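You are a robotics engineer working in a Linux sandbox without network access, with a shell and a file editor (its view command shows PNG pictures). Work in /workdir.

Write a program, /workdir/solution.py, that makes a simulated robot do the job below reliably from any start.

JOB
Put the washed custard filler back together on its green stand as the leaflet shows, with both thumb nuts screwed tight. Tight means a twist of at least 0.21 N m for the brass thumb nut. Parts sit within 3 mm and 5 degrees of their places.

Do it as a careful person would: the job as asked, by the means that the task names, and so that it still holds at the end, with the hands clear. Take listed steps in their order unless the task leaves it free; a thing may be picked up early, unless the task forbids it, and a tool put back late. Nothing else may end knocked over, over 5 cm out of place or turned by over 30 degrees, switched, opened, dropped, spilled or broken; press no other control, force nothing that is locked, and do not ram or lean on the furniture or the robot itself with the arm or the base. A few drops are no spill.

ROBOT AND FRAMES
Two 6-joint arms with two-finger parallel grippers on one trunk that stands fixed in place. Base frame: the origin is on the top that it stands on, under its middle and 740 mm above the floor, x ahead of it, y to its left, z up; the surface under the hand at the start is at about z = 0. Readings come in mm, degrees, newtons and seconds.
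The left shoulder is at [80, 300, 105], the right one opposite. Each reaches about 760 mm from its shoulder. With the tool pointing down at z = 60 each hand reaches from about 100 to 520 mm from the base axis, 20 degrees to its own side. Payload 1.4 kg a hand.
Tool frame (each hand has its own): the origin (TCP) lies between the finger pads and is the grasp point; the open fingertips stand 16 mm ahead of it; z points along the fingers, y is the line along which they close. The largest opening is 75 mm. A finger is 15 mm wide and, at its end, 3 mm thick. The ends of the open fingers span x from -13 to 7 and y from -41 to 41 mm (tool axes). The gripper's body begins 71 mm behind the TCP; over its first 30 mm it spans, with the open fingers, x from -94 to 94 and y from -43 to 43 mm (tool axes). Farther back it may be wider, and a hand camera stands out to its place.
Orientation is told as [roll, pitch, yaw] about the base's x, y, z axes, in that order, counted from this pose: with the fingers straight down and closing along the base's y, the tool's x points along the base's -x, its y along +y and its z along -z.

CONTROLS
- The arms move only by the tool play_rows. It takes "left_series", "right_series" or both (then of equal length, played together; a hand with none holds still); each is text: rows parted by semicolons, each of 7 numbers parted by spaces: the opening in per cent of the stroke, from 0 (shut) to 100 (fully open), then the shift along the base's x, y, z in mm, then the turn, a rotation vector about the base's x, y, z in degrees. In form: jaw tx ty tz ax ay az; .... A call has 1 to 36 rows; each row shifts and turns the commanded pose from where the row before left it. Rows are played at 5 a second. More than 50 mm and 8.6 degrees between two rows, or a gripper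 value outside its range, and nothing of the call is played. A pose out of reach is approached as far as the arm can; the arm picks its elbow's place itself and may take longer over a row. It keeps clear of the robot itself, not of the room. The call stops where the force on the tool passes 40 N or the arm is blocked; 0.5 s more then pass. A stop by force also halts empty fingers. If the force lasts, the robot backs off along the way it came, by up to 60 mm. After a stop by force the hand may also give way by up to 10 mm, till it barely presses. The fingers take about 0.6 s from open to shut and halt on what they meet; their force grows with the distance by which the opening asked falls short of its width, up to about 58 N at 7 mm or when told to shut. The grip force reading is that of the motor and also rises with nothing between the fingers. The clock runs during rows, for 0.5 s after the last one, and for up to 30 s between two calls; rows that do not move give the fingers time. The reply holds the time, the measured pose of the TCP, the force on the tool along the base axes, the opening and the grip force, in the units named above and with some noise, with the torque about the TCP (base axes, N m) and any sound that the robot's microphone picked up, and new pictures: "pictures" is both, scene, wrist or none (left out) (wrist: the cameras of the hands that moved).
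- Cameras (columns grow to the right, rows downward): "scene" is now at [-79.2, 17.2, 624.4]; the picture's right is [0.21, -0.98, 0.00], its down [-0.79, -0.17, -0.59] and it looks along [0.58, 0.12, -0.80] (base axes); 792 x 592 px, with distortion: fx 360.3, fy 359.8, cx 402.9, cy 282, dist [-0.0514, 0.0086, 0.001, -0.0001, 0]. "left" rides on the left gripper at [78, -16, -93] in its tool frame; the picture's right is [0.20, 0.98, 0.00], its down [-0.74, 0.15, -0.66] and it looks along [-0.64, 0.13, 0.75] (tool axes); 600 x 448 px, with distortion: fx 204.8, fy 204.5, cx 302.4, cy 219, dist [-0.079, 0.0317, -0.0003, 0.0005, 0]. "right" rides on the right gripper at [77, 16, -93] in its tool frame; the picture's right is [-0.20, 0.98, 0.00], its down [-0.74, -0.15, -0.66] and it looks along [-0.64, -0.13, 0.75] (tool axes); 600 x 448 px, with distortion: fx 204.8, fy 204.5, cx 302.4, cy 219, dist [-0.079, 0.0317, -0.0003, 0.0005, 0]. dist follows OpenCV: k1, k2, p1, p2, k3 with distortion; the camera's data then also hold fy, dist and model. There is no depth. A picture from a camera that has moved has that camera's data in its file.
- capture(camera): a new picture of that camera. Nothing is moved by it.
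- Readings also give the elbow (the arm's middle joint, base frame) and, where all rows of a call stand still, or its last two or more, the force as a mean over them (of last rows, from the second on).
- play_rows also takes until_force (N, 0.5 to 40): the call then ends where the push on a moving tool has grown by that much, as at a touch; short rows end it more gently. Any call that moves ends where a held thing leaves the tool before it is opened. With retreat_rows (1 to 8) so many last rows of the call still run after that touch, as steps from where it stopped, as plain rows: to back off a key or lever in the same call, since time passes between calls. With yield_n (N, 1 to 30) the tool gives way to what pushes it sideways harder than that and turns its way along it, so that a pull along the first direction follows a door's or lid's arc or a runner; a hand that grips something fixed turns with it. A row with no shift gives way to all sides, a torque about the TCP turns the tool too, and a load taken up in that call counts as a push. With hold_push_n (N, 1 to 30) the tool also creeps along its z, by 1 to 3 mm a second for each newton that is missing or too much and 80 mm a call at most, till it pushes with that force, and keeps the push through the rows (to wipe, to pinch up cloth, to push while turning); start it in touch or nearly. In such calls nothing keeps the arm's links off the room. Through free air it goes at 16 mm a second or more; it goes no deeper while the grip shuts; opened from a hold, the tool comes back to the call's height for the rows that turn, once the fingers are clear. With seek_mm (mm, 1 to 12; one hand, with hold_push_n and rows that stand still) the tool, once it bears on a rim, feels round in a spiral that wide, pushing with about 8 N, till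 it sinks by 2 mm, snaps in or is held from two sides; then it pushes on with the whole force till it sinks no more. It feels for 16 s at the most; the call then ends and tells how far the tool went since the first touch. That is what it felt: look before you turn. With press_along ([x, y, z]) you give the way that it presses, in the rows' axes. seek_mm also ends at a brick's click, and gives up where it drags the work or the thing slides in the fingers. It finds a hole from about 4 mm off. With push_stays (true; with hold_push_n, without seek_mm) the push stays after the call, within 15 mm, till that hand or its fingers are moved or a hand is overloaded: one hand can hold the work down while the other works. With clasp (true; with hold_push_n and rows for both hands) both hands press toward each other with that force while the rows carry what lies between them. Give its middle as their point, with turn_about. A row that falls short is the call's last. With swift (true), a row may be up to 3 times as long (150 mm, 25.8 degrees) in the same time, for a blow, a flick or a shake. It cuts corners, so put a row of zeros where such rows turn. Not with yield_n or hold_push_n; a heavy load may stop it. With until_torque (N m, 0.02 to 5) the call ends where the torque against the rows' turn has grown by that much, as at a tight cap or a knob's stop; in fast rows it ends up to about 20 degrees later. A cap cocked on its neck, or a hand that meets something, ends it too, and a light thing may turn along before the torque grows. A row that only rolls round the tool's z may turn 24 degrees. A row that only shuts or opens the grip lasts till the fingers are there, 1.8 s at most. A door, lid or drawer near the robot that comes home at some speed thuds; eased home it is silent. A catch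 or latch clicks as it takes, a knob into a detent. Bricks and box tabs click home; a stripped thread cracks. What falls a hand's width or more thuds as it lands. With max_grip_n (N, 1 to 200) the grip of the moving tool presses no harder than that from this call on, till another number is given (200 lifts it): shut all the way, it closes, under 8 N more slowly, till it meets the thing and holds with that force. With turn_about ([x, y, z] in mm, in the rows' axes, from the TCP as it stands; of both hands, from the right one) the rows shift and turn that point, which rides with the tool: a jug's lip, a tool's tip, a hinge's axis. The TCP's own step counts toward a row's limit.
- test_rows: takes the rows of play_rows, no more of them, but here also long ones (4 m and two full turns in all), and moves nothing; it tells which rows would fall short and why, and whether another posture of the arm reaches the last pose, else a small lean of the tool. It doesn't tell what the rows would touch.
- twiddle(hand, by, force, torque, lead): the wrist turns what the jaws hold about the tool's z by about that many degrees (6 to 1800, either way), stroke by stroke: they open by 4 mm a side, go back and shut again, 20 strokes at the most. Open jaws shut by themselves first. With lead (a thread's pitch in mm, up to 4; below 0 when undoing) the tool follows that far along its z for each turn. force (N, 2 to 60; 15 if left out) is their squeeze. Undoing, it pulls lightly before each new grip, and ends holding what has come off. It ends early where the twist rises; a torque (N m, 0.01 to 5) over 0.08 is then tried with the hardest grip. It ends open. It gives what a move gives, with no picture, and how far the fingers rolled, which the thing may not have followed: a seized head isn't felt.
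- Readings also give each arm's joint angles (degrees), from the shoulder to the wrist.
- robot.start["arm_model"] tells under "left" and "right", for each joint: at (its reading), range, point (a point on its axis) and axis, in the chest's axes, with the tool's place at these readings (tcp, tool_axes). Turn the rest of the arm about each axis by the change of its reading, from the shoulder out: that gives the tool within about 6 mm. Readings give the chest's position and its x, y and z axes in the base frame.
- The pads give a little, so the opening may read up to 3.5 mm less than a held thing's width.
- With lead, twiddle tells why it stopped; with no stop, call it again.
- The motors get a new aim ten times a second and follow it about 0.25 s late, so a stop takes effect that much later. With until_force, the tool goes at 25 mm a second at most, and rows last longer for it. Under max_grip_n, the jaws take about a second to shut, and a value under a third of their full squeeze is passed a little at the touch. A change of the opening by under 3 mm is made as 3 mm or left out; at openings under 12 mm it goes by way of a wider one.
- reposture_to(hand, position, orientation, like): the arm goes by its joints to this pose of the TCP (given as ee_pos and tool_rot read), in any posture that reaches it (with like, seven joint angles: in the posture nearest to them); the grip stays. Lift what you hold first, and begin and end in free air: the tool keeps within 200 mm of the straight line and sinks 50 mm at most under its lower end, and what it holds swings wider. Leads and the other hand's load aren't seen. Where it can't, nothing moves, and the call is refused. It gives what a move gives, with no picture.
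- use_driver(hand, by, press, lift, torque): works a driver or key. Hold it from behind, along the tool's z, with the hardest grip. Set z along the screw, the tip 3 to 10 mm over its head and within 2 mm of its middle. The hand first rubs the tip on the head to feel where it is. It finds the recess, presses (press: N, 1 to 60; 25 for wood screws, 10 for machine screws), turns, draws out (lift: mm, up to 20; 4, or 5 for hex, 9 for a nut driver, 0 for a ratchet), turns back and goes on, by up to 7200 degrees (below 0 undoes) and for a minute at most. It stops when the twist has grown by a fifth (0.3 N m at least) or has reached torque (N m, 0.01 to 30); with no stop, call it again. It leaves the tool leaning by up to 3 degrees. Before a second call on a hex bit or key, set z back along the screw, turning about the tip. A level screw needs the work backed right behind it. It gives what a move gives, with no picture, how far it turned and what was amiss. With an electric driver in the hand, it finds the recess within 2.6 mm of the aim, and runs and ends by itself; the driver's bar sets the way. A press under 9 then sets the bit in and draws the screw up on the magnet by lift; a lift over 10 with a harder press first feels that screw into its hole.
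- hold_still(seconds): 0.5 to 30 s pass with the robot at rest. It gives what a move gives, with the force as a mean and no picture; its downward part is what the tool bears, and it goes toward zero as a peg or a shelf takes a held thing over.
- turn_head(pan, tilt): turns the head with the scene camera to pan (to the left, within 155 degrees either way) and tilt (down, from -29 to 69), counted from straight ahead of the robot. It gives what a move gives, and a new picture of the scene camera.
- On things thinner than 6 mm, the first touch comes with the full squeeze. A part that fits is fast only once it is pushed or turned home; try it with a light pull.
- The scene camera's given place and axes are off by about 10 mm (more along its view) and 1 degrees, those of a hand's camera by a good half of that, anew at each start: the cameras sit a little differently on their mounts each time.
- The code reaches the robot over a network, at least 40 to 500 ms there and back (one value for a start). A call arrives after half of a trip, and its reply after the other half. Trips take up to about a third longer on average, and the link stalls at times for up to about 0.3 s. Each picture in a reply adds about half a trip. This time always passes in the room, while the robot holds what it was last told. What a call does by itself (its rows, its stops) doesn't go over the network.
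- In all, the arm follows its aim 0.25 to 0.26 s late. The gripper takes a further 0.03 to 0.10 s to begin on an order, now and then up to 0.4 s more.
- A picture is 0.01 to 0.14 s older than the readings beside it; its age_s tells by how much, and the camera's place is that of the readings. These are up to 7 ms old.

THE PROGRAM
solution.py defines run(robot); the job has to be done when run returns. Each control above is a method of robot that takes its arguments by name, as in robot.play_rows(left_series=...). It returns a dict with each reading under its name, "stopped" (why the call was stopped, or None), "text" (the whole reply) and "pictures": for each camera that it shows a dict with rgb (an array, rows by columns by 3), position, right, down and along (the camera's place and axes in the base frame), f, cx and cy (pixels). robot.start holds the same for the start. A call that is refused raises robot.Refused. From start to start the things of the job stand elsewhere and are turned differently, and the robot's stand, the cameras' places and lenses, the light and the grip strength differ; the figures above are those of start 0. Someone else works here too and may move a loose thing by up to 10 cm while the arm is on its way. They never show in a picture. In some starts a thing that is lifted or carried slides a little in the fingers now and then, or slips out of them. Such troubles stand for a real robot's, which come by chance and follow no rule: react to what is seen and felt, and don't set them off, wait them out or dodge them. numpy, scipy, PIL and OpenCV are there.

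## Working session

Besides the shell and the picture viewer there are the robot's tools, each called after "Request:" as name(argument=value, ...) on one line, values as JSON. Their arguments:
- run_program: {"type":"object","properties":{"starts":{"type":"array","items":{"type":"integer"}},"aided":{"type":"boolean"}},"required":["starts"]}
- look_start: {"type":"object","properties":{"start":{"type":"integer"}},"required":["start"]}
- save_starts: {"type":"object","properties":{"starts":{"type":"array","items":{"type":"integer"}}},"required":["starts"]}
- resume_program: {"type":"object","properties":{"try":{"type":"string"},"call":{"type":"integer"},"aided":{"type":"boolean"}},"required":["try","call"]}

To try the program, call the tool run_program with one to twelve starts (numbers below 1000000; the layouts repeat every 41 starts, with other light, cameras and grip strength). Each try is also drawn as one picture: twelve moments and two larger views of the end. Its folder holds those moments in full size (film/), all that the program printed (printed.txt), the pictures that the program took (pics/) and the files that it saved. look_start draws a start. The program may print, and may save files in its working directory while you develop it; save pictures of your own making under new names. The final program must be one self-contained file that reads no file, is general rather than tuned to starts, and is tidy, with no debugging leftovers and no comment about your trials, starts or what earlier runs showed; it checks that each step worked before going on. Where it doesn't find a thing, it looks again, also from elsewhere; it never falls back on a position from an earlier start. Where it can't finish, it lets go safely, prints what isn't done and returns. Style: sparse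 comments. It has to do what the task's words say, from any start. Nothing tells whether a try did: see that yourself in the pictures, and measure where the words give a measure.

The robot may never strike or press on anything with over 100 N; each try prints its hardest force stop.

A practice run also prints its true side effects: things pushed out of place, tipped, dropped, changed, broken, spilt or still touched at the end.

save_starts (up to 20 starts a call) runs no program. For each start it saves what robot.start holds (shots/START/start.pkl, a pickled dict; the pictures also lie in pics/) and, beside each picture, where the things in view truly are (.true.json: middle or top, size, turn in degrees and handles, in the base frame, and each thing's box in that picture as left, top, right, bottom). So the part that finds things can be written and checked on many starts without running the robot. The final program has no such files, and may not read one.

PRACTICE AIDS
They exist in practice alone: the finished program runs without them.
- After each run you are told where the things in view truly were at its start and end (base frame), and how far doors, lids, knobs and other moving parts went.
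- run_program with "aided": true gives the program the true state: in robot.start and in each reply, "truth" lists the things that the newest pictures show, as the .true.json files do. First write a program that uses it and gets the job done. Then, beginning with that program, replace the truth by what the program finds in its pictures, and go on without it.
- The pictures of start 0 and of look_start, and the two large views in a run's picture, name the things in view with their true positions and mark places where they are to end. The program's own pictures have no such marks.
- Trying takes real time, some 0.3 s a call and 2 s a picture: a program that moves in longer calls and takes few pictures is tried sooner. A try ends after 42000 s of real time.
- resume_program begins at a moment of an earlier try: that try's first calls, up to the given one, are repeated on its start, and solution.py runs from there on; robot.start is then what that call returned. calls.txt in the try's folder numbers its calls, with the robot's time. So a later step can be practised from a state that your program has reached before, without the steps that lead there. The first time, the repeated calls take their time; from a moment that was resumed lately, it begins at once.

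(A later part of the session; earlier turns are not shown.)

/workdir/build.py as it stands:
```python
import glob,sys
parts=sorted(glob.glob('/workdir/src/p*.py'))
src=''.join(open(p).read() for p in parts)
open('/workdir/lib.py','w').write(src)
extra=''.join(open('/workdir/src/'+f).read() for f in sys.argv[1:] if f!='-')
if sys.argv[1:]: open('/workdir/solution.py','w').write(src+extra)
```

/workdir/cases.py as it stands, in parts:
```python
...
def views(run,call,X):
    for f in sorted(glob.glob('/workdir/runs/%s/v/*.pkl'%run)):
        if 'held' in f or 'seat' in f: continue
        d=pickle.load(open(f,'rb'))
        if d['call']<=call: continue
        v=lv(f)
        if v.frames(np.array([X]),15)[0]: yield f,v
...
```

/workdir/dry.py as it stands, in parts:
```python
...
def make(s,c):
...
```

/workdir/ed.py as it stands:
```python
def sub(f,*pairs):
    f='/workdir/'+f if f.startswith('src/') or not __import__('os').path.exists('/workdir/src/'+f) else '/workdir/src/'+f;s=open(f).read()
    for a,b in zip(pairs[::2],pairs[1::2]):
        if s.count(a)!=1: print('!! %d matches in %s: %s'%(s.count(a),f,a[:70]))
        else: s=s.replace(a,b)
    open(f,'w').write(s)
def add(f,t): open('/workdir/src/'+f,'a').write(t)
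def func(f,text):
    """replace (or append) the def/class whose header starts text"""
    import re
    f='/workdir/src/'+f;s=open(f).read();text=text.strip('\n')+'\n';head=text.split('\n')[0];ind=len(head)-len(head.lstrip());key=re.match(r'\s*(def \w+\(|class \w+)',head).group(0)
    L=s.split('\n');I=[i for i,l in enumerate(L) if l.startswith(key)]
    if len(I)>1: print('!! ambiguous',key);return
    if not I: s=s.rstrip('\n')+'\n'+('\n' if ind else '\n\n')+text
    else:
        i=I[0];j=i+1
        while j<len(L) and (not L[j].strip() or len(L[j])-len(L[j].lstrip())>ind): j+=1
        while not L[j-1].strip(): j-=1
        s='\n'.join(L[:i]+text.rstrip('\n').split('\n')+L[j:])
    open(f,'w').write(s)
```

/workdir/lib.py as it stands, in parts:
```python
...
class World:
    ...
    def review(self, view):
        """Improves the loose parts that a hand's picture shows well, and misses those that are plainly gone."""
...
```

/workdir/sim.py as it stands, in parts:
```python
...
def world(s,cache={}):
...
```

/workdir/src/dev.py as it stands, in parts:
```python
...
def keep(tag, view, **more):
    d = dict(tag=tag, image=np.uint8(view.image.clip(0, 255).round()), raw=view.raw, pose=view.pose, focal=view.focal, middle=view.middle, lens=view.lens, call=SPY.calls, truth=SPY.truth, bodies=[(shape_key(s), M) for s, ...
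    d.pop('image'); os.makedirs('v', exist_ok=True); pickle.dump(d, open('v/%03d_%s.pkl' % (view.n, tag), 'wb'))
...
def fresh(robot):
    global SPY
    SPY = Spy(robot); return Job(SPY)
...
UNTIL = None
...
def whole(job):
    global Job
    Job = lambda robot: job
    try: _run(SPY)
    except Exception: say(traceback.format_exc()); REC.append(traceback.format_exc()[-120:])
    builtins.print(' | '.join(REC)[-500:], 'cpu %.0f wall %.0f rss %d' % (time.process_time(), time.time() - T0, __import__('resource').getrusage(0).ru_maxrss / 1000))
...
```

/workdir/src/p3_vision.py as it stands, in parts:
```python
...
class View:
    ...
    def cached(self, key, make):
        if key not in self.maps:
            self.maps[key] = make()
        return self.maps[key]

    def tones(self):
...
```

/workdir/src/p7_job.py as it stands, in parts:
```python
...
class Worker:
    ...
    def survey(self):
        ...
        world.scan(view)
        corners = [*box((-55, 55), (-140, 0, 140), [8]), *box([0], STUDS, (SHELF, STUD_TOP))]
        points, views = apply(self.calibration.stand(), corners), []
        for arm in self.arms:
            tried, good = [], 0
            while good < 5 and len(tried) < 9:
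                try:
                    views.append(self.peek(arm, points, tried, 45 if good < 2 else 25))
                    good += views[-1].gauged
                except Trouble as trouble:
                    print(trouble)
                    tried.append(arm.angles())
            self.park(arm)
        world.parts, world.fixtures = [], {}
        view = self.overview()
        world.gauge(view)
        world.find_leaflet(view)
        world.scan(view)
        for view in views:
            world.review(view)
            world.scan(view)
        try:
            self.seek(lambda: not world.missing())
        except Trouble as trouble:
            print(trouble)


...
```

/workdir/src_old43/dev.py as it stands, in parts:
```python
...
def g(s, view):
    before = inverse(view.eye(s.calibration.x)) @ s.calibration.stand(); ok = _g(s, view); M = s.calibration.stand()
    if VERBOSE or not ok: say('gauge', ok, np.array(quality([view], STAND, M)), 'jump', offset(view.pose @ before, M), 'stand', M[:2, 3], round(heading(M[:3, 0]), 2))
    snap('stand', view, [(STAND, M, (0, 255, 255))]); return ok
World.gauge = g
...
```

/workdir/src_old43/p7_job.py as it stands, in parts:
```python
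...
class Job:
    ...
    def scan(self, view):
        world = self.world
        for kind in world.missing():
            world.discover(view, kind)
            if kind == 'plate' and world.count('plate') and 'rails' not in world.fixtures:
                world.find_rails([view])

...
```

```bash
cd /workdir && sed -n 481,1100p src/p7_job.py
```

```text
        M = self.calibration.stand() @ shifted(place, (height - place[2, 3]) * UP) @ inverse(arm.grip)
        return arm.eased(M, LEAN + 2, arm.grip[:3, 3], arm.held.kind in STRIPS)

    def foot(self, arm):
        return inverse(self.calibration.stand()) @ arm.tool() @ arm.grip

    def inspect(self, arm):
        """Checks the held part, and measures it if the last move took a picture."""
        self.check_hold(arm)
        if arm.name in arm.reply.get('pictures', {}):
            self.world.weigh(self.look(arm), arm)

    def arrive(self, arm, seat):
        """Brings the held part over its seat. A strip would hide the stand, so it stops beside it first."""
        kind, planner = arm.held.kind, Planner(self.world, arm)
        height = max(FITS[kind].entry + 14, 132)
        if kind in STRIPS:
            over, *sides = (self.aimed(arm, shifted(seat, [x, 0, 0]), height) for x in (0, -65, 65))
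            stops = [arm.solve(M) for M in sides if arm.stretched(M) <= arm.stretched(over)]
            stops = [q for q in stops if arm.room(q) > 1 and planner.gap(q, arm.span()) > 15]
            for q in sorted(stops, key=lambda q: length(q - arm.angles())):
                self.travel(arm, q, picture=True)
                self.inspect(arm)
        self.travel(arm, arm.solve(self.aimed(arm, seat, height)), picture=True)
        self.inspect(arm)

    def enter(self, arm, seat):
        """Starts the held part on its guides and returns where they are, or None. Each miss makes the
        places near it less likely, and the next try goes to the likeliest."""
        kind = arm.held.kind
        fit, guides = FITS[kind], box([0], GUIDES.get(kind, [0]), [0])
        asides = RNG.normal(0, [1, 1, 0, 0, 0, .25], (200, 6)) * (1 + fit.catch) / 2
        asides = np.vstack([np.zeros(6), asides, -asides])
        spots = np.array([apply(nudge(seat, d), guides)[:, :2] for d in asides])
        hits, odds = np.exp(-(length(spots[:, None] - spots).max(2) / fit.catch) ** 2), np.ones(len(asides))
        place, depth = seat, 7.5 if kind in (*STRIPS, 'nut') else 10
        for _ in range(14):
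            over = self.aimed(arm, place, fit.entry + 5)
            arm.settle(over, .8 + fit.catch / 3, 2)
            path = [*arm.approach(over), *arm.straight(over, self.aimed(arm, place, fit.entry - depth), 2)]
            arm.play(arm.aims(path), 1, picture=kind in STRIPS)
            if self.foot(arm)[2, 3] > fit.entry - depth + 3.5:
                arm.play(arm.aims(path[-1:], 2.5), 1, picture=kind in STRIPS)
            self.inspect(arm)
            at = apply(self.foot(arm), guides)
            inside, near = at[:, 2] < fit.entry - depth + 4.5, length(spots - at[:, :2]) < fit.catch
            odds *= np.where((near | ~inside).all(1), 1, .15)
            if inside.all():
                return nudge(seat, odds @ asides / odds.sum())
            odds *= np.where(near.all(1), .3, 1)
            place = nudge(seat, asides[(hits @ odds).argmax()])
            self.rise(arm, fit.entry + 7 - at[:, 2].min(), kind, picture=True)
            self.inspect(arm)
        return None

    def lower(self, arm, place):
        """Lowers the held part on its guides, swaying it where it passes the threads or sticks."""
        kind, stalls = arm.held.kind, 0
        height, threaded = FITS[kind].release, GUIDES.get(kind) == STUDS
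        z = self.foot(arm)[2, 3]
        while z > height + 1.5 and stalls < (5 if threaded else 2):
            if stalls or threaded and z > THREAD_END - 4:
                goal, start = max(z - 10, height - 2), RNG.uniform(0, 360)
                tools = [self.aimed(arm, shifted(place, 2.5 * np.sin(6 * np.pi * t) * about(2, start + 180 * t)[0]),
                                    z + t * (goal - z)) for t in np.linspace(0, 1, 25)[1:]]
                arm.play(arm.aims(arm.solve(np.array(tools))), 1, picture=threaded)
                self.inspect(arm)
            else:
                goal = max(z - 18, height)
                arm.shift(self.aimed(arm, place, goal), 3)
            before, z = z, self.foot(arm)[2, 3]
            stalls = stalls + 1 if z > (before + goal) / 2 else 0

    def push(self, arm, home, most):
        """Pushes down to the tool pose home, harder while nothing gives; tells whether it got there.
        If the part shoots home, it slips in the fingers, which limits the blow."""
        force = 4
        left = arm.tool()[2, 3] - home[2, 3]
        while force <= most and abs(arm.bend(arm.angles(), force)).max() < 21:
            path = arm.solve(np.array([shifted(home, max(left - ahead, 0) * UP) for ahead in (2, 3, 4)]))
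            if not arm.play(arm.aims(path, [force - 2, force - 1, force]), 1):
                break
            before, left = left, arm.tool()[2, 3] - home[2, 3] + GIVE * max(force - 10, 0)
            if left > before - 1:
                if left < (1.2 if force > 8 else 0):
                    return True
                force += 4
        return False

    def press(self, part, seat):
        """Pushes a part home, gripped so that it stays straight; returns the arm. A piston that is nearly
        down is pushed by its collar instead, which also sets it upright."""
        kind, proud, opening = part.kind, part.seat[2, 3] - seat[2, 3], FITS[part.kind].width + 12
        options = [(cost, M) for cost, tools in grasps(Part(kind, self.calibration.stand() @ seat)) for M in tools]
        costs, tools = map(np.array, zip(*options))
        for arm in sorted(self.arms, key=parked):
            k = Planner(self.world, arm, [part], PARK).best(tools, opening, proud + 15, kind, 2 * costs)[1]
            if k is not None:
                break
        else:
            raise Trouble(f'the {kind} cannot be pressed')
        self.take_turn(arm)
        arm.jaw, home = opening, shifted(tools[k], 3 * UP)
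        grasp = shifted(home, proud * UP)
        self.hover(arm, shifted(grasp, (part.over(grasp) + 10) * UP), 2)
        arm.settle(grasp, 1.)
        if kind == 'piston' and proud < 5:
            self.push(arm, shifted(home, -16.5 * UP), 24)
        else:
            arm.set_jaw(0, 45)
            self.push(arm, home, 36)
        arm.relax()
        arm.set_jaw(opening)
        self.rise(arm, part.over(grasp) + proud + 15, kind, picture=True)
        return arm

    def on_seat(self, arm, part, seat):
        """How far the part stands above its seat, by up to three looks; None if it is not there."""
        view, tried, heights = self.look(arm), [arm.angles()], []
        while True:
            found = self.world.seated(view, part, seat, FITS[part.kind].entry + 3 - seat[2, 3])
            heights += [] if found is None else [found[2, 3] - seat[2, 3]]
            if heights and (heights[-1] < 2 or heights[-1] > 4 and part.kind in PUSH_FITS) or len(tried) == 3:
                return min(heights, default=None)
            view = self.peek(arm, apply(self.calibration.stand() @ seat, part.shape.corners), tried, 15,
                             distances=(130, 220))

    def verify(self, arm, part):
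        """Makes sure that a part which was let go at its station is home."""
        seat = shifted(part.seat, (FITS[part.kind].seat - part.seat[2, 3]) * UP)
        for presses in range(3):
            proud = self.on_seat(arm, part, seat)
            if proud is None:
                self.world.doubt(part)
                raise Trouble(f'the {part.kind} is not in its place')
            if proud < (2 if part.kind in PUSH_FITS and not presses else 2.8):
                part.seat, part.home = seat, True
                return
            part.seat = shifted(seat, proud * UP)
            if part.kind not in PUSH_FITS:
                part.pose, part.seat = self.calibration.stand() @ part.seat, None
                break
            arm = self.press(part, seat)
        raise Trouble(f'the {part.kind} is not right down')

    def insert(self, arm, seat):
        """Takes the held part down its guides; tells whether the fingers may open."""
        kind = arm.held.kind
        fit = FITS[kind]
        try:
            place = self.enter(arm, seat)
            if place is None:
                return False
            if kind in FORCES:
                self.push(arm, self.aimed(arm, place, fit.seat), FORCES[kind])
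            else:
                self.lower(arm, place)
        except Lost as lost:
            print(lost)
            return True
        return self.foot(arm)[2, 3] < max(fit.entry - 9, fit.release + 4.5)

    def mount(self, arm, stations):
        """Puts the held part on the first of the stations that its grip allows."""
        part, kind = arm.held, arm.held.kind
        for y in stations:
            k = Planner(self.world, arm).setting(kind, arm.grip, *self.goal(kind, y))[1]
            if k is not None:
                break
        else:
            return self.set_aside(arm)
        seat = settings(kind, pose([0, y, FITS[kind].seat]))[k]
        self.arrive(arm, seat)
        if not self.insert(arm, seat):
            self.rise(arm, 20, kind)
            self.set_aside(arm)
            for piston in self.placed('piston') * (kind == 'bar'):
                self.press(piston, piston.seat)
            raise Trouble(f'the {kind} does not go in')
        part.seat = seat
        self.release(arm)
        self.verify(arm, part)

    def install(self, kind):
        """Does the next thing that brings a part of this kind nearer its place."""
        world, free = self.world, self.free(kind)
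        for arm in self.arms:
            if arm.held:
                return self.mount(arm, free) if arm.held.kind == kind and not arm.held.cornered else self.set_aside(arm)
        for part in world.parts:
            part.cornered = False
            if part.seat is not None and not part.home:
                return self.verify(min(self.arms, key=parked), part)
        if world.unsettled:
            self.seek(lambda: not any(part.doubted for part in world.parts), 7)
        if not self.seek(lambda: self.loose(kind)):
            return self.uncover(kind)
        loose = self.loose(kind)
        costs = {(part, y): plan_move(world, part, *self.goal(kind, y)).cost for part in loose for y in free}
        order = min(permutations(free), key=lambda ys: sum(min(costs[pair], 200) for pair in zip(loose, ys)))
        part, y = min(zip(loose, order), key=costs.get)
        if costs[part, y] == np.inf:
            return self.make_way(part, *self.goal(kind, y))
        self.mount(self.pick(part, *self.goal(kind, y)), [y, *free])

    def clamp(self):
        """Screws both nuts down evenly, since one alone would tip the plate, and tightens them in turn."""
        nuts = self.placed('nut')
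        for nut, lowest in zip(nuts, (CLAMPED + .4, CLAMPED - 2)):
            screwer = Screwer(self, nut)
            screwer.run_down(lowest)
            screwer.leave()
        for count in range(8):
            screwer = Screwer(self, nuts[count % 2])
            turned = screwer.tighten()
            screwer.leave()
            if count > 1 and turned < 15:
                self.clamped = True
                return
        raise Trouble('the nuts keep turning')

    def recover(self):
        """Frees the hands after something went wrong."""
        for arm in self.arms:
            if not parked(arm):
                guarded = arm.guarded()
                arm.relax()
                arm.snags += 1
                if arm.held and (arm.snags > 3 or not self.holds(arm)):
                    self.let_go(arm)
                    continue
                if not arm.held and arm.jaw < arm.opening - 3:
                    arm.set_jaw(min(arm.opening + 14, 75))
                if guarded:
                    self.back_off(arm)
                if Planner(self.world, arm).gap(arm.angles(), arm.opening) < 12:
                    self.rise(arm, 35, arm.held and arm.held.kind)

    def persist(self, action, done, tries):
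        troubled = False
        while tries > 0:
            tries -= 1
            try:
                if troubled:
                    self.recover()
                troubled = False
                action()
            except self.mishaps as trouble:
                print(trouble)
                troubled = True
                tries -= 10 * isinstance(trouble, Missing)
            if done():
                return
        raise Trouble('too many tries have failed')

    def fill(self, kind):
        def advance():
            return self.install(kind) if self.free(kind) else self.clamp()

        def done():
            return not self.free(kind) and (self.clamped or kind != 'nut')

        self.persist(advance, done, 24 + 4 * len(STEPS[kind]))

    def withdraw(self):
        for arm in self.arms:
            if arm.held:
                self.put_down(arm, chain([arm.held.origin[None]], rests(self.world, arm.held)))
            self.park(arm)

    def undone(self):
        left = [f'{len(self.free(kind))} x {kind} not in place' for kind in STEPS if self.free(kind)]
        return left + ['nuts not tight'] * (not self.clamped)


def run(robot):
    job = Job(robot)
    try:
        job.survey()
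        for kind in STEPS:
            job.fill(kind)
    except job.mishaps as trouble:
        print('Giving up:', trouble)
    try:
        job.persist(job.withdraw, lambda: all(parked(arm) and not arm.held for arm in job.arms), 8)
    except Trouble:
        print('Not done: the hands are not clear')
    print('Not done: ' + ', '.join(job.undone()) if job.undone() else 'The filler is together and both nuts are tight.')
```

```bash
cd /workdir && cat > /tmp/e1.py <<'EOF'
from ed import *
sub('p3_vision.py', '''        if key not in self.maps:
            self.maps[key] = make()
        return self.maps[key]
''', '''        """Keeps the maps that were used last."""
        self.maps[key] = self.maps.pop(key) if key in self.maps else make()
        if len(self.maps) > 15:
            del self.maps[next(iter(self.maps))]
        return self.maps[key]
''')
sub('p7_job.py', '''                    good += views[-1].gauged
''', '''                    good += views[-1].gauged
                    views[-1].maps.clear()
''')
sub('p7_job.py', '''            world.review(view)
            world.scan(view)
        try:
''', '''            world.review(view)
            world.scan(view)
            view.maps.clear()
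        try:
''')
EOF
./py /tmp/e1.py && cat src/dev.py | head -190
```

```text
# ---- dev hooks
import pickle, time, os, sys
np.set_printoptions(precision=2, suppress=True, linewidth=190)
REC = []
def draw(view, items, scale=1.5):
    im = cv2.resize(np.uint8(view.image[..., ::-1].clip(0, 255)), None, fx=scale, fy=scale, interpolation=cv2.INTER_CUBIC)
    for shape, M, col in items:
        for u in (view.project(visible_edges(view, shape, M)[0]) + .5) * scale - .5:
            if 0 <= u[0] < im.shape[1] - 1 and 0 <= u[1] < im.shape[0] - 1: im[int(round(u[1])), int(round(u[0]))] = col
    return im
class Spy:
    def __init__(s, robot, calls=0): s.truth = []; s.r, s.start, s.Refused, s.calls, s.t, s.pics = robot, robot.start, robot.Refused, calls, 0, 0
    def note(s, T):
        s.truth = T
        with open('truth.pkl', 'ab') as f: pickle.dump((s.calls, s.pics, T), f)
    def __getattr__(s, name):
        if name.startswith('_'): raise AttributeError(name)
        def call(**kw):
            if time.time() - T0 > CAP or s.t > SIMCAP: raise RuntimeError('cap')
            r = getattr(s.r, name)(**kw); s.calls += 1; s.t = r.get('time_s', s.t); s.pics += bool(r.get('pictures'))
            if r.get('truth'): s.note(r['truth'])
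            if name == 'test_rows': return r
            if r.get('stopped') and 'torque' not in r['stopped'] or any('reach' in k or 'sound' in k or 'heard' in k for k in r): say('!!', name, r.get('stopped'), {k: str(v)[:100] for k, v in r.items() if 'reach' in k or 'sound' in k or 'heard' in k})
            return r
        return call
SPY = None; T0 = time.time(); CAP = 1500; SIMCAP = 1e9
import builtins, re, traceback
def say(*a):
    with open('log.txt', 'a') as f: builtins.print('[%d %.0fs p%d]' % (SPY.calls, SPY.t, SPY.pics), *a, file=f)
    if ECHO: builtins.print(*a)
ECHO = False
palm = lambda side: PALM
def print(*a):
    if isinstance(a[-1], (ArithmeticError, LookupError, ValueError)): say(traceback.format_exc())
    say('>>', *a); REC.append('%d %s' % (SPY.calls, ' '.join(map(str, a))[:70]))
def shape_key(shape):
    for k in ('STAND', 'PEDESTAL', 'FOOT', 'RAILS', 'LEAFLET', 'LINKS[0]', 'LINKS[1]', 'LINKS[2]', 'PALM', 'camera(1)', 'camera(-1)', *('SHAPES["%s"]' % k for k in SHAPES)):
        if eval(k) is shape: return k
    return 'fingers(%d)' % round(2 * (shape.high[1] - 27))
def keep(tag, view, **more):
    d = dict(tag=tag, image=np.uint8(view.image.clip(0, 255).round()), raw=view.raw, pose=view.pose, focal=view.focal, middle=view.middle, lens=view.lens, call=SPY.calls, truth=SPY.truth, bodies=[(shape_key(s), M) for s, M in view.bodies], **more)
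    d.pop('image'); os.makedirs('v', exist_ok=True); pickle.dump(d, open('v/%03d_%s.pkl' % (view.n, tag), 'wb'))
def snap(tag, view, items):
    os.makedirs('o', exist_ok=True); cv2.imwrite('o/%03d_%s.jpg' % (view.n, tag), draw(view, items), [1, 93])
_vi = View.__init__
def vi(s, picture, *a): _vi(s, picture, *a); s.raw = np.asarray(picture['rgb']); s.n = SPY.pics if SPY else 0
View.__init__ = vi
_g = World.gauge
def g(s, view):
    before = inverse(view.eye(s.calibration.x)) @ s.calibration.stand(); ok = _g(s, view); M = s.calibration.stand()
    Q = np.array(quality([view], s.reference, M)); jump = offset(view.pose @ before, M)
    if Q[2] < .18 and not ok: return ok
    if VERBOSE or not ok or length(jump[:3]) > 2.5 and getattr(s, 'ready', 0) and not view.blurred: say('gauge', ok, Q, 'jump', jump, 'stand', M[:2, 3], round(heading(M[:3, 0]), 2))
    snap('stand', view, [(s.reference, M, (0, 255, 255))]); view.maps.clear(); return ok
World.gauge = g
_r = World.refine
def r(s, view, part, sigma, *a):
    before = part.pose; ok = _r(s, view, part, sigma, *a)
    if sigma != 6 and (VERBOSE or not ok): say('refine', part.kind, ok, np.array(quality([view], part.shape, part.pose)), 'at', part.pose[:3, 3], 'lean %.1f' % lean(part.pose), 'jump', offset(part.pose, before))
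    if sigma != 6: snap(part.kind, view, [(part.shape, part.pose, (0, 255, 255))]); keep(part.kind, view, M=part.pose)
    return ok
World.refine = r
_s = Arm.settle
def st(s, M, *a, **k):
    n = SPY.calls; ok = _s(s, M, *a, **k)
    if VERBOSE: say('settle', SPY.calls - n, offset(s.tool(), M))
    return ok
Arm.settle = st
_w = World.weigh
def wg(s, view, arm):
    g0 = arm.grip; ok = _w(s, view, arm); M = view.pose @ inverse(s.calibration.mount(arm.side)) @ arm.grip; F = inverse(s.calibration.stand()) @ M
    if VERBOSE or not ok: say('weigh', arm.held.kind, ok, np.array(quality([view], arm.held.shape, M)), 'jump', offset(arm.grip, g0), 'foot', F[:3, 3], 'up', np.degrees(F[:2, 2]))
    snap('held', view, [(arm.held.shape, M, (0, 255, 255))]); keep('held_' + arm.held.kind, view, M=M, tool=M @ inverse(arm.grip), opening=arm.opening, side=arm.side); return ok
World.weigh = wg
_se = World.seated
def se(s, view, part, seat, proud):
    r = _se(s, view, part, seat, proud); M = s.calibration.stand() @ (seat if r is None else r)
    say('   q', part.kind, r is not None, np.array(quality([view], part.shape, M)))
    snap('seat', view, [(part.shape, M, (0, 255, 255))]); keep('seat_' + part.kind, view, M=M, S=s.calibration.stand(), seat=seat); return r
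World.seated = se
_p = Arm.play
def pl(s, aims=(), still=0, **k):
    ok = _p(s, aims, still, **k)
    with open('plays.pkl', 'ab') as f: pickle.dump(dict(call=SPY.calls, side=s.side, aim=s.aim, q=s.q, force=s.force, moment=s.moment, foot=inverse(s.calibration.stand()) @ s.tool() @ (s.grip if s.held else pose(PAD)), held=s.held and s.held.kind, ok=ok, still=still), f)
    if VERBOSE and (s.held or 'max_grip_n' in k):
        F = inverse(s.calibration.stand()) @ s.tool() @ s.grip if s.held else s.tool()
        say('   play', s.name[0], 'foot' if s.held else 'tool', F[:3, 3], np.degrees(F[:2, 2]).round(1), 'yaw %.1f' % heading(F[:3, 0]), 'pull', s.pull().round(1), 'F', s.force, 'op', s.opening, s.reply[s.name + '_grasp_force'])
    return ok
Arm.play = pl
_pm = plan_move
def plan_move(world, part, places, rise, arms=None, skip=()):
    t = time.process_time(); r = _pm(world, part, places, rise, arms, skip)
    if VERBOSE and arms: say('plan', part.kind, part.pose[:2, 3].round(), 'cost %.0f' % r[0], '' if r[1] is None else (r[1].name, r[1].solve(r[2]).round(), holdinfo(part, r[2])), '%.1fs' % (time.process_time() - t))
    return r
def holdinfo(part, T):
    H = inverse(part.pose) @ T; t = np.degrees(np.arctan2(-H[2, 0], -H[2, 2]))
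    return '%.0f' % t + ('/%.0f' % apply(H, PAD)[1] if part.kind in STRIPS else '') + 'f' * bool(abs(H[2, 1]) > .7)
VERBOSE = True
def inventory(w): say('parts', [(p.kind, *p.pose[:3, 3].round().astype(int).tolist(), round(float(p.match), 1)) for p in w.parts], 'missing', w.missing(), list(w.fixtures))
def checkpoint(job, tag):
    w = job.world
    d = dict(clamped=job.clamped, calls=SPY.calls, pics=SPY.pics, cal=job.calibration.__dict__, has=w.has_stand, bound=w.bound, start=job.robot.start,
             parts=[{k: (v.name if k == 'arm' and v else v) for k, v in p.__dict__.items() if k != 'shape'} for p in w.parts], fixtures={k: v[1] for k, v in w.fixtures.items()},
             arms=[{k: v for k, v in a.__dict__.items() if k not in ('robot', 'calibration', 'held', 'reply')} for a in job.arms])
    pickle.dump(d, open('ck_%s.pkl' % tag, 'wb')); say('checkpoint', tag)
def restore(robot, path):
    global SPY
    d = pickle.load(open(path, 'rb')); SPY = Spy(robot, d['calls']); SPY.pics = d['pics']; SPY.start = d['start']; job = Job(SPY); w = job.world
    job.calibration.__dict__.update(d['cal']); w.has_stand, w.bound = d['has'], d['bound']; w.fixtures = {k: (dict(rails=RAILS, leaflet=LEAFLET)[k], M) for k, M in d['fixtures'].items()}
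    for a, e in zip(job.arms, d['arms']): a.sent = forward(a.side, e['aim']); a.__dict__.update(e); a.reply = {}
    for e in d['parts']:
        p = Part(e['kind'], e['pose']); p.__dict__.update(e); w.parts.append(p)
        if p.arm: p.arm = [a for a in job.arms if a.name == p.arm][0]; p.arm.held = p
    job.clamped = d.get('clamped', False); w.ready = 1
    return job
def fresh(robot):
    global SPY
    SPY = Spy(robot); return Job(SPY)
def truths(job, name='', zmin=-99):
    T = {(t['name'].split()[-1], *[round(v, 1) for v in t['centre']], round(t['tilt'])) for a in job.arms for t in a.reply.get('truth', []) if name in t['name'] and t['centre'][2] > zmin}
    return sorted(T)
def logged(cls, name, show=lambda a, r: r):
    f = getattr(cls, name)
    def w(*a, **k):
        r = f(*a, **k); say(name, show(a, r)); return r
    setattr(cls, name, w)
logged(Job, 'on_seat', lambda a, r: (a[2].kind, float(a[3][1, 3]), r if r is None else round(float(r), 1)))
logged(Job, 'push'); logged(Screwer, 'run_down', lambda a, r: (r, a[0].arm.name, a[0].sweep, a[0].tilt, a[0].nut.seat[2, 3].round(2))); logged(Screwer, 'tighten', lambda a, r: round(r))
logged(Job, 'pick', lambda a, r: (a[1].kind, r.name, a[1].origin[:3, 3].round().tolist(), holdinfo(Part(a[1].kind, r.grip), pose()) + 'C' * a[1].cornered))
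logged(Job, 'put_down')
logged(Job, 'enter', lambda a, r: (a[1].held.kind, r is not None and offset(r, a[2])[[0, 1, 5]].round(1))); logged(Job, 'lower', lambda a, r: a[0].foot(a[1])[:3, 3].round(1))
_fo = Arm.follow
def fo(s, path, *a, **k):
    u = s.unsure; ok = _fo(s, path, *a, **k)
    with open('follow.pkl', 'ab') as f: pickle.dump(dict(call=SPY.calls, side=s.side, miss=offset(s.tool(), s.reach(path[-1])), dq=s.angles() - path[-1], q=s.q, pull=s.pull(), n=len(path), held=s.held and s.held.kind, ok=ok, unsure=u, room=s.room(path[-1])), f)
    return ok
Arm.follow = fo
_ad = World.adopt
def ad(s, part):
    if getattr(s, 'ready', 0): say('adopt', part.kind, part.middle().round(), 'lean %.0f match %.2f' % (lean(part.pose), part.match))
    _ad(s, part)
World.adopt = ad
_sc = World.scan
def sc(s, view):
    m = s.missing(); t = time.process_time(); _sc(s, view)
    if m:
        say('scan', 'head' if view.blurred else 'hand', m, '->', s.missing(), '%.1fs' % (time.process_time() - t))
        snap('scan', s.prepare(view, s.parts), [(p.shape, p.pose, (0, 0, 255) if p.doubted else (0, 255, 255)) for p in s.parts]); keep('scan', view, blurred=view.blurred)
    view.maps.clear()
World.scan = sc
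_su = Worker.survey
def su(s):
    if not getattr(s.world, 'ready', 0): _su(s); inventory(s.world); checkpoint(s, 'ready'); s.world.ready = 1
Worker.survey = su
_fi = Job.fill
ONLY = None
def fi(s, kind):
    if ONLY and kind not in ONLY: return
    if s.free(kind) or kind == 'nut' and not s.clamped: _fi(s, kind); checkpoint(s, kind)
    if kind == UNTIL: raise Trouble('until')
Job.fill = fi
UNTIL = None
_run, _Job = run, Job
def whole(job):
    global Job
    Job = lambda robot: job
    try: _run(SPY)
    except Exception: say(traceback.format_exc()); REC.append(traceback.format_exc()[-120:])
    builtins.print(' | '.join(REC)[-500:], 'cpu %.0f wall %.0f rss %d' % (time.process_time(), time.time() - T0, __import__('resource').getrusage(0).ru_maxrss / 1000))
logged(Worker, 'back_off'); logged(World, 'doubt', lambda a, r: (a[1].kind, a[1].middle().round().tolist(), sys._getframe(2).f_code.co_name))
logged(Job, 'relay', lambda a, r: (a[1].kind, r, a[1].middle().round().tolist(), round(lean(a[1].pose))))
# practice drops: DROPS = {kind: share of the way to the stand}
DROPS = {}
_ar = Job.arrive
def ar(s, arm, seat):
    kind = arm.held.kind
    if kind in DROPS:
        share = DROPS.pop(kind); q = arm.solve(s.aimed(arm, seat, max(FITS[kind].entry + 14, 124)))
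        try: path = arm.swing(Planner(s.world, arm).route(q))
        except Trouble: return _ar(s, arm, seat)
        path = path[:max(int(share * len(path)), 1)]; s.move(arm, path); say('DROP', kind, apply(arm.tool() @ arm.grip, arm.held.shape.centre).round())
        arm.set_jaw(FITS[kind].width + 14); raise Lost('dropped')
    return _ar(s, arm, seat)
Job.arrive = ar
def practice(job, chance=.7):
    g = np.random.default_rng(int(job.robot.start['pictures']['scene']['rgb'].sum()) + SEED)
    for kind in STEPS:
        if g.random() < chance * (.5 if kind in ('gasket', 'plate') else 1): DROPS[kind] = g.uniform(.1, .85)
```

```bash
cd /workdir && cat > /tmp/e2.py <<'EOF'
from ed import *
sub('dev.py', "(0, 255, 255))]); view.maps.clear(); return ok", "(0, 255, 255))]); return ok")
sub('dev.py', "keep('scan', view, blurred=view.blurred)\n    view.maps.clear()\n", "keep('scan', view, blurred=view.blurred)\n")
EOF
./py /tmp/e2.py && cat > src/x0.py <<'EOF'

def run(robot):
    global VERBOSE, UNTIL, CAP
    VERBOSE = False; UNTIL = None; CAP = 7000
    whole(fresh(robot))
EOF
python build.py dev.py x0.py && python lint.py; cat src/p4_rig.py
```

```text
unused globals set()
attrs never set ['cost', 'simplices', 'width', 'OPEN', 'start', 'SLACK', 'search', 'STIFFNESS', 'Refused', 'turn_head', 'DRIFT', 'STAND', 'entry', 'play_rows', 'test_rows', 'SAG', 'FRICTION', 'catch', 'equations', 'CENTRES', 'SCENE', 'groups']
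attrs never read ['force']
long lines 0


# ---------------------------------------------------------------- calibration

class Calibration:
    """Kalman filter over each arm's joint offsets, their drift, backlash, camera mount and base, over the
    scene camera's mount, and over the stand's pose."""

    SCENE, STAND = slice(60, 66), slice(66, 72)
    DRIFT = np.array([.04, .12, .12, .12, .06, .06])

    def __init__(self):
        arm = [1.2, 1.2, 1.2, 3, 3, 3, *self.DRIFT, .06, .03, .03, .03, .04, .04,
               5, 3.5, 5.5, .5, .5, .5, 8, 8, 5, .8, .8, .1]
        self.P = spread(*arm, *arm, 10, 10, 15, 1.2, 1.2, 1.2, 40, 40, .1, .03, .03, 8)
        self.x = np.zeros(72)
        for side in SIDES.values():
            self.x[self.block(side, 2)] = .2, .06, .06, .06, .1, .1
        self.origin = pose()

    @staticmethod
    def block(side, k):
        start = 15 * (1 - side) + 6 * k
        return slice(start, start + 6)

    def error(self, side, pull, x=None):
        fixed, drift, backlash = ((self.x if x is None else x)[self.block(side, k)] for k in range(3))
        return fixed + drift - backlash * pull

    def mount(self, side, x=None):
        return nudge(MOUNTS[side], (self.x if x is None else x)[self.block(side, 3)])

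    def base(self, side, x=None):
        foot = pose([60, 300 * side, 0])
        return nudge(foot, (self.x if x is None else x)[self.block(side, 4)]) @ inverse(foot)

    def stand(self, x=None):
        return nudge(self.origin, (self.x if x is None else x)[self.STAND])

    def moved(self, side, degrees):
        keep, block = np.exp(-degrees / 60), self.block(side, 1)
        self.x[block] *= keep
        self.P[block] *= keep
        self.P[:, block] *= keep
        self.P[block, block] += spread(*self.DRIFT) * (1 - keep ** 2)

    def loosen(self, shift, spin):
        self.P[self.STAND, self.STAND] += spread(shift, shift, 0, 0, 0, spin)

    def linearise(self, model, x):
        M = model(x)
        return M, np.transpose([offset(model(x + .01 * e), M) / .01 for e in np.eye(len(x))])

    def measure(self, view, shape, eye, thing, least=.45):
        """Fits the shape, whose pose is thing(x), in a view from eye(x), and learns from it."""
        view.pose = eye(self.x)

        def model(x):
            return view.pose @ inverse(eye(x)) @ thing(x)

        expected, H = self.linearise(model, self.x)
        floor = spread(.1, .1, .1, .04, .04, .04)
        cov = H @ self.P @ H.T + floor
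        wide = np.trace(cov[:3, :3]) > 3 ** 2
        for effort in (1, 3) if wide else (0, 1):
            M = search([view], shape, expected, cov * (1.5 if wide else 9), 900 * effort, 6) if effort else expected
            M, known = fit([view], shape, M, expected, 9 * cov, (4, 3, 2, 2) if effort else (3, 2, 2))
            edge, _, share = quality([view], shape, M)
            miss = offset(M, expected)
            if edge > least and share > .12 and miss @ np.linalg.solve(9 * cov, miss) < 12:
                break
        else:
            return False
        noise = np.linalg.inv(known + np.linalg.inv(9 * cov)) + floor
        x = self.x
        for _ in range(3 if wide else 1):
            predicted, H = self.linearise(model, x) if x is not self.x else (expected, H)
            gain = self.P @ H.T @ np.linalg.inv(H @ self.P @ H.T + noise)
            x = self.x + gain @ (offset(M, predicted) + H @ (x - self.x))
        self.x, self.P = x, self.P - gain @ H @ self.P
        self.P = (self.P + self.P.T) / 2
        view.pose = eye(self.x)
        return True


# ---------------------------------------------------------------- arms

WEIGHTS = {'plate': 1.5, 'gasket': .5, 'bar': .6}


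class Trouble(Exception):
    pass


def row(opening, step):
    return ' '.join(f'{v:.2f}' for v in (opening / .75, *step))


class Arm:
    """Moves in joint space and feeds forward the sag and friction of each joint."""

    SLACK = np.array([.35, 1.05, 1.25, .9, .65, .85])
    STIFFNESS = np.array([1.4, 1.4, 1.4, .17, .17, .087])
    # Degrees without load, and per N m of the arm's own weight.
    SAG = np.array([[0, .06, 0, .13, 0, 0], [0, .04, 0, .59, .38, 0]])
    FRICTION = np.array([[.35, .42, .27, .58, .73, .74], [0, .09, .09, 0, .49, 0]])
    CENTRES = (0, 0, 130), (120, 0, 55), (0, 0, -30), (-44, 0, -110)

    def __init__(self, robot, name, calibration):
        self.robot, self.name, self.side, self.calibration = robot, name, SIDES[name], calibration
        self.jaw, self.held, self.grip, self.taken = 75., None, None, None
        self.trim, self.ways = np.zeros((3, 6)), np.zeros(6, int)
        self.verdicts, self.snags = {}, 0
        self.read(robot.start)
        self.anchor()

    def anchor(self, asked=None, short=None):
        """After a stop the robot aims at where the tool is; after a row that fell short by so many
        millimetres and degrees, at a pose that much nearer to it than the one asked."""
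        self.sent = forward(self.side, self.q)
        if short:
            d = offset(self.sent, asked).reshape(2, 3)
            self.sent = nudge(asked, (d.T * np.minimum(1, np.float64(short) / (length(d) + 1e-6))).T.ravel())
        self.aim, self.unsure = joints(self.side, self.sent, True), 1.5

    def read(self, reply):
        self.reply = reply
        R = Rotation.from_euler('xyz', reply[self.name + '_tool_rot'], degrees=True).as_matrix()
        self.q = joints(self.side, pose(reply[self.name + '_ee_pos'], R @ FLIP), True)
        self.opening = reply[self.name + '_opening']
        self.force = np.array(reply[self.name + '_ft_force'])
        self.moment = np.array(reply[self.name + '_moment'])

    def pull(self):
        return (self.aim - self.q) / self.SLACK

    def angles(self):
        return self.q + self.calibration.error(self.side, self.pull())

    def tool(self):
        return self.reach(self.angles())

    def reach(self, q):
        return self.calibration.base(self.side) @ forward(self.side, q)

    def solve(self, M):
        return joints(self.side, inverse(self.calibration.base(self.side)) @ M)

    def limits(self):
        shift = self.calibration.error(self.side, 0)
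        return Q_MIN + shift, Q_MAX + shift

    def room(self, q):
        low, high = self.limits()
        return np.nan_to_num(np.minimum(q - low, high - q).min(-1), nan=-90)

    def stretched(self, M):
        """Whether the arm is so straight at these tool poses that its errors are not the usual ones."""
        q = self.solve(M)
        return ~(abs(joints(self.side, M) - q).max(-1) < 8) | (q[..., 2] < 30)

    def within(self, q):
        low, high = self.limits()
        return q.clip(low + 2, high - 2)

    def outward(self, X):
        d = (X - [60, 300 * self.side, 0]) * [1, 1, 0]
        return d / length(d)[..., None]

    def leaned(self, tools, angles, pivot, rolled):
        """Tool poses leaned outward about a point of the tool; if rolled, only along the line of the grip."""
        R = tools[:, :3, :3]
        point = tools[:, :3, 3] + R @ pivot
        way = self.outward(point)
        if rolled:
            way = R[:, :, 1] * np.sign((R[:, :, 1] * way).sum(1))[:, None]
        tools = tools.copy()
        tools[:, :3, :3] = turn(np.cross(way, UP) * np.reshape(angles, (-1, 1))) @ R
        tools[:, :3, 3] = point - tools[:, :3, :3] @ pivot
        return tools

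    def eased(self, M, most, pivot=PAD, rolled=False):
        """M, leaned as little as it takes to be in reach."""
        angles = np.arange(0, most + .1, .5)
        tools = self.leaned(np.tile(M, (len(angles), 1, 1)), angles, pivot, rolled)
        return tools[self.room(self.solve(tools)).clip(None, 2).argmax()]

    def span(self):
        return self.opening if self.held else self.jaw

    def hand(self, M, opening):
        return [(fingers(round(opening)), M), (PALM, M), (camera(self.side), M)]

    def bodies(self, q=None, opening=None):
        *frames, M = self.calibration.base(self.side) @ links(self.side, self.angles() if q is None else q)
        return self.hand(M, self.opening if opening is None else opening) + list(zip(LINKS, frames))

    def play(self, aims=(), still=0, jaw=None, picture=False, **options):
        """Sends joint aims as rows, whose shifts count in tenths of a millimetre; tells whether they all ran.
        A new opening of the jaws is reached first."""
        start, ran, stride = self.q, True, 2 if options.get('swift') else 1
        rows, self.jaw = ([], self.jaw) if jaw is None else ([self.aim] * 2, jaw)
        aims = np.clip([self.aim, *aims], Q_MIN, Q_MAX)
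        if not np.isfinite(aims).all():
            raise Trouble('a move is out of reach')
        for before, aim in zip(aims, aims[1:]):
            d = offset(forward(self.side, aim), forward(self.side, before)) / stride
            rows.extend(np.linspace(before, aim, int(max(length(d[:3]) / 44, length(d[3:]) / 7.8)) + 2)[1:])
        rows += [aims[-1]] * still
        while rows and ran:
            series, asked = [], [self.sent]
            for aim in rows[:36]:
                d = offset(forward(self.side, aim), asked[-1])
                d = np.r_[d[:3].round(1), d[3:].round(2)]
                series.append(row(self.jaw, d))
                asked.append(nudge(asked[-1], d))
            rows = rows[36:]
            self.read(self.robot.play_rows(**{self.name + '_series': ';'.join(series)}, **options,
                                           pictures='wrist' if picture and not rows else 'none'))
            self.aim, self.sent = aim, asked[-1]
            notes = [str(note) for key, note in self.reply.items() if 'out of reach' in key]
            short = re.search(r'row (\d+):.*? by ([\d.]+) mm and ([\d.]+)', ' '.join(notes))
            ran = not self.reply['stopped'] and not notes
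            if short and not self.reply['stopped']:
                self.anchor(asked[int(short[1])], short.groups()[1:])
            elif not ran:
                self.anchor()
        self.calibration.moved(self.side, abs(self.q - start).max())
        return ran

    def allowed(self, path, first=0, poses=()):
        """Whether the robot's guard would let the joints follow a path, from that step of it on, and the tool
        then stand at these poses. It goes by the fingers as they are now."""
        aims = [*self.aims(path), *(self.solve(M) - self.calibration.error(self.side, 0) for M in poses)]
        if not np.isfinite(aims).all():
            return False
        stops = [self.sent, *(forward(self.side, aim) for aim in np.clip(aims, Q_MIN, Q_MAX))]
        series = ';'.join(row(self.jaw, offset(b, a)) for a, b in zip(stops, stops[1:]))
        short = re.search(r'fall short: row ([\d, ]+)', self.robot.test_rows(**{self.name + '_series': series})['text'])
        return not short or int(short[1].split(',')[-1]) <= first

    def guarded(self):
        return 'would meet' in self.reply.get('text', '')

    def lag(self, q):
        """Sag and friction of each joint in a posture."""
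        heights = [sum(map(apply, links(self.side, q + .01 * e), self.CENTRES))[2] for e in np.eye(7, 6)]
        torque = .981 * np.degrees(np.subtract(heights[:6], heights[6]))
        return self.SAG[0] + self.SAG[1] * torque, self.FRICTION[0] + self.FRICTION[1] * abs(torque)

    def aims(self, path, push=0.):
        """Aims that make the joints follow a path of true angles."""
        path = np.asarray(path)
        steps = np.diff(np.vstack([self.angles(), path]), axis=0)
        ways = np.sign(steps).astype(int) * (abs(steps) > .012)
        for k in range(1, len(ways)):
            ways[k] = np.where(ways[k], ways[k], ways[k - 1])
        sag, friction = np.swapaxes([self.lag(q) for q in path], 0, 1)
        lead = sag + friction * ways + self.trim[ways, range(6)]
        lead += [self.bend(*step) for step in zip(path, np.broadcast_to(push, len(path)))]
        self.ways = ways[-1]
        return path - self.calibration.error(self.side, lead / self.SLACK) + lead

    def bend(self, q, push=0.):
        """How far the aims must lead to carry the load and push down with so many newtons."""
        point, lift = PAD, -push
        if self.held:
            point, lift = apply(self.grip, self.held.shape.centre), lift + WEIGHTS.get(self.held.kind, 0)
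        if not lift:
            return np.zeros(6)
        heights = [apply(forward(self.side, q + .01 * e), point)[2] for e in np.eye(7, 6)]
        return np.degrees(np.subtract(heights[:6], heights[6])) * lift / 10 / self.STIFFNESS

    def follow(self, path, still=1, **options):
        """Follows a path through free air; tells whether the arm got to its end. What it misses by
        corrects the pose that the robot is believed to aim at."""
        if not self.play(self.aims(path), still, **options):
            return False
        miss = offset(forward(self.side, self.angles()), forward(self.side, np.clip(path[-1], *self.limits())))
        if length(miss[:3]) > 16 + 6 * self.unsure:
            self.unsure += 1.5
            return False
        gain = self.unsure / (self.unsure + .8)
        sent = nudge(self.sent, gain * miss)
        if self.room(path[-1]) > 1.5 and np.isfinite(joints(self.side, sent)).all():
            self.sent, self.aim, self.unsure = sent, joints(self.side, sent), (1 - gain) * self.unsure + .003
        return True

    def straight(self, A, B, step):
        d = offset(B, A)
        n = int(max(length(d[:3]), 3 * length(d[3:])) / step) + 1
        path = self.solve(np.array([nudge(A, d * k) for k in np.linspace(0, 1, n + 1)[1:]]))
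        if self.room(path).min() < min(self.room(self.angles()), -3):
            raise Trouble('a straight move is out of reach')
        return path

    def swing(self, stops):
        """A path through joint-space stops that starts and ends gently."""
        stops = np.array(stops)
        cost = [max(*abs(b - a) / 6, length(offset(forward(self.side, b), forward(self.side, a))[:3]) / 32, 1e-3)
                for a, b in zip(stops, stops[1:])]
        along = np.r_[0, np.cumsum(cost)]
        t = np.linspace(0, 1, int(1.3 * along[-1]) + 4)[1:]
        t = (.35 * t + .65 * t * t * (3 - 2 * t)) * along[-1]
        return np.transpose([np.interp(t, along, column) for column in stops.T])

    def run_up(self, M):
        """Joint angles from which every joint comes onto M the way that it goes on downwards."""
        goal = self.solve(M)
        down = self.solve(shifted(M, -5 * UP)) - goal
        down /= max(1, abs(down).max() / 2.5)
        return goal - np.where(abs(down) > .05, np.sign(down), 1) * np.maximum(abs(down), .7), goal

    def approach(self, M):
        start, goal = self.run_up(M)
        if not self.room(goal) > -3:
            raise Trouble('a place is out of reach')
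        back = np.linspace(self.angles(), start, int(abs(start - self.angles()).max() / 1.5) + 3)[1:]
        return [*back, *np.linspace(start, goal, 6)]

    def settle(self, M, tolerance, tries=3, picture=False):
        """Brings the pads to M, coming from above, and trims the aims till they land near enough."""
        for _ in range(tries):
            path = self.approach(M)
            if not (self.follow(path, picture=picture) or self.guarded() and self.follow(path[-2:], picture=picture)):
                raise Trouble(f'the {self.name} hand has met something')
            self.trim[self.ways, range(6)] += .5 / (self.unsure + .8) * (path[-1] - self.angles()).clip(-1, 1)
            miss = apply(self.tool(), PAD) - apply(M, PAD)
            if length(miss[:2]) < tolerance and abs(miss[2]) < 1 + tolerance:
                break
        self.suspect(M, 3)

    def suspect(self, M, usual):
        """Landing unusually far from M hints that the guard has changed the robot's aim without a word."""
        self.unsure += max(length(offset(self.tool(), M)[:3]) - usual, 0) / 4

    def set_jaw(self, opening, force=200):
        for _ in range(2):
            if self.play(still=1 if opening else 3, jaw=opening, max_grip_n=force):
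                break

    def picture(self):
        if self.name not in self.reply.get('pictures', {}):
            self.play(still=1, picture=True)
        return self.reply['pictures'][self.name]

    def eye(self):
        """The camera's present pose as a function of the calibration."""
        q, pull, known = self.q, self.pull(), self.calibration
        side = self.side
        return lambda x: known.base(side, x) @ forward(side, q + known.error(side, pull, x)) @ known.mount(side, x)

    def relax(self):
        """Takes back the part of the aim that presses on something."""
        sag, friction = self.lag(self.q)
        rest = self.q + sag + self.bend(self.q)
        rest += np.clip(self.aim - rest, -friction / 2, friction / 2)
        self.play(np.linspace(self.aim, rest, int(abs(rest - self.aim).max()) + 2)[1:])

    def shift(self, M, step=1.5, still=1, **options):
        """Moves straight to M where something may be touched on the way."""
        return self.play(self.aims(self.straight(self.tool(), M, step)), still, **options)
```

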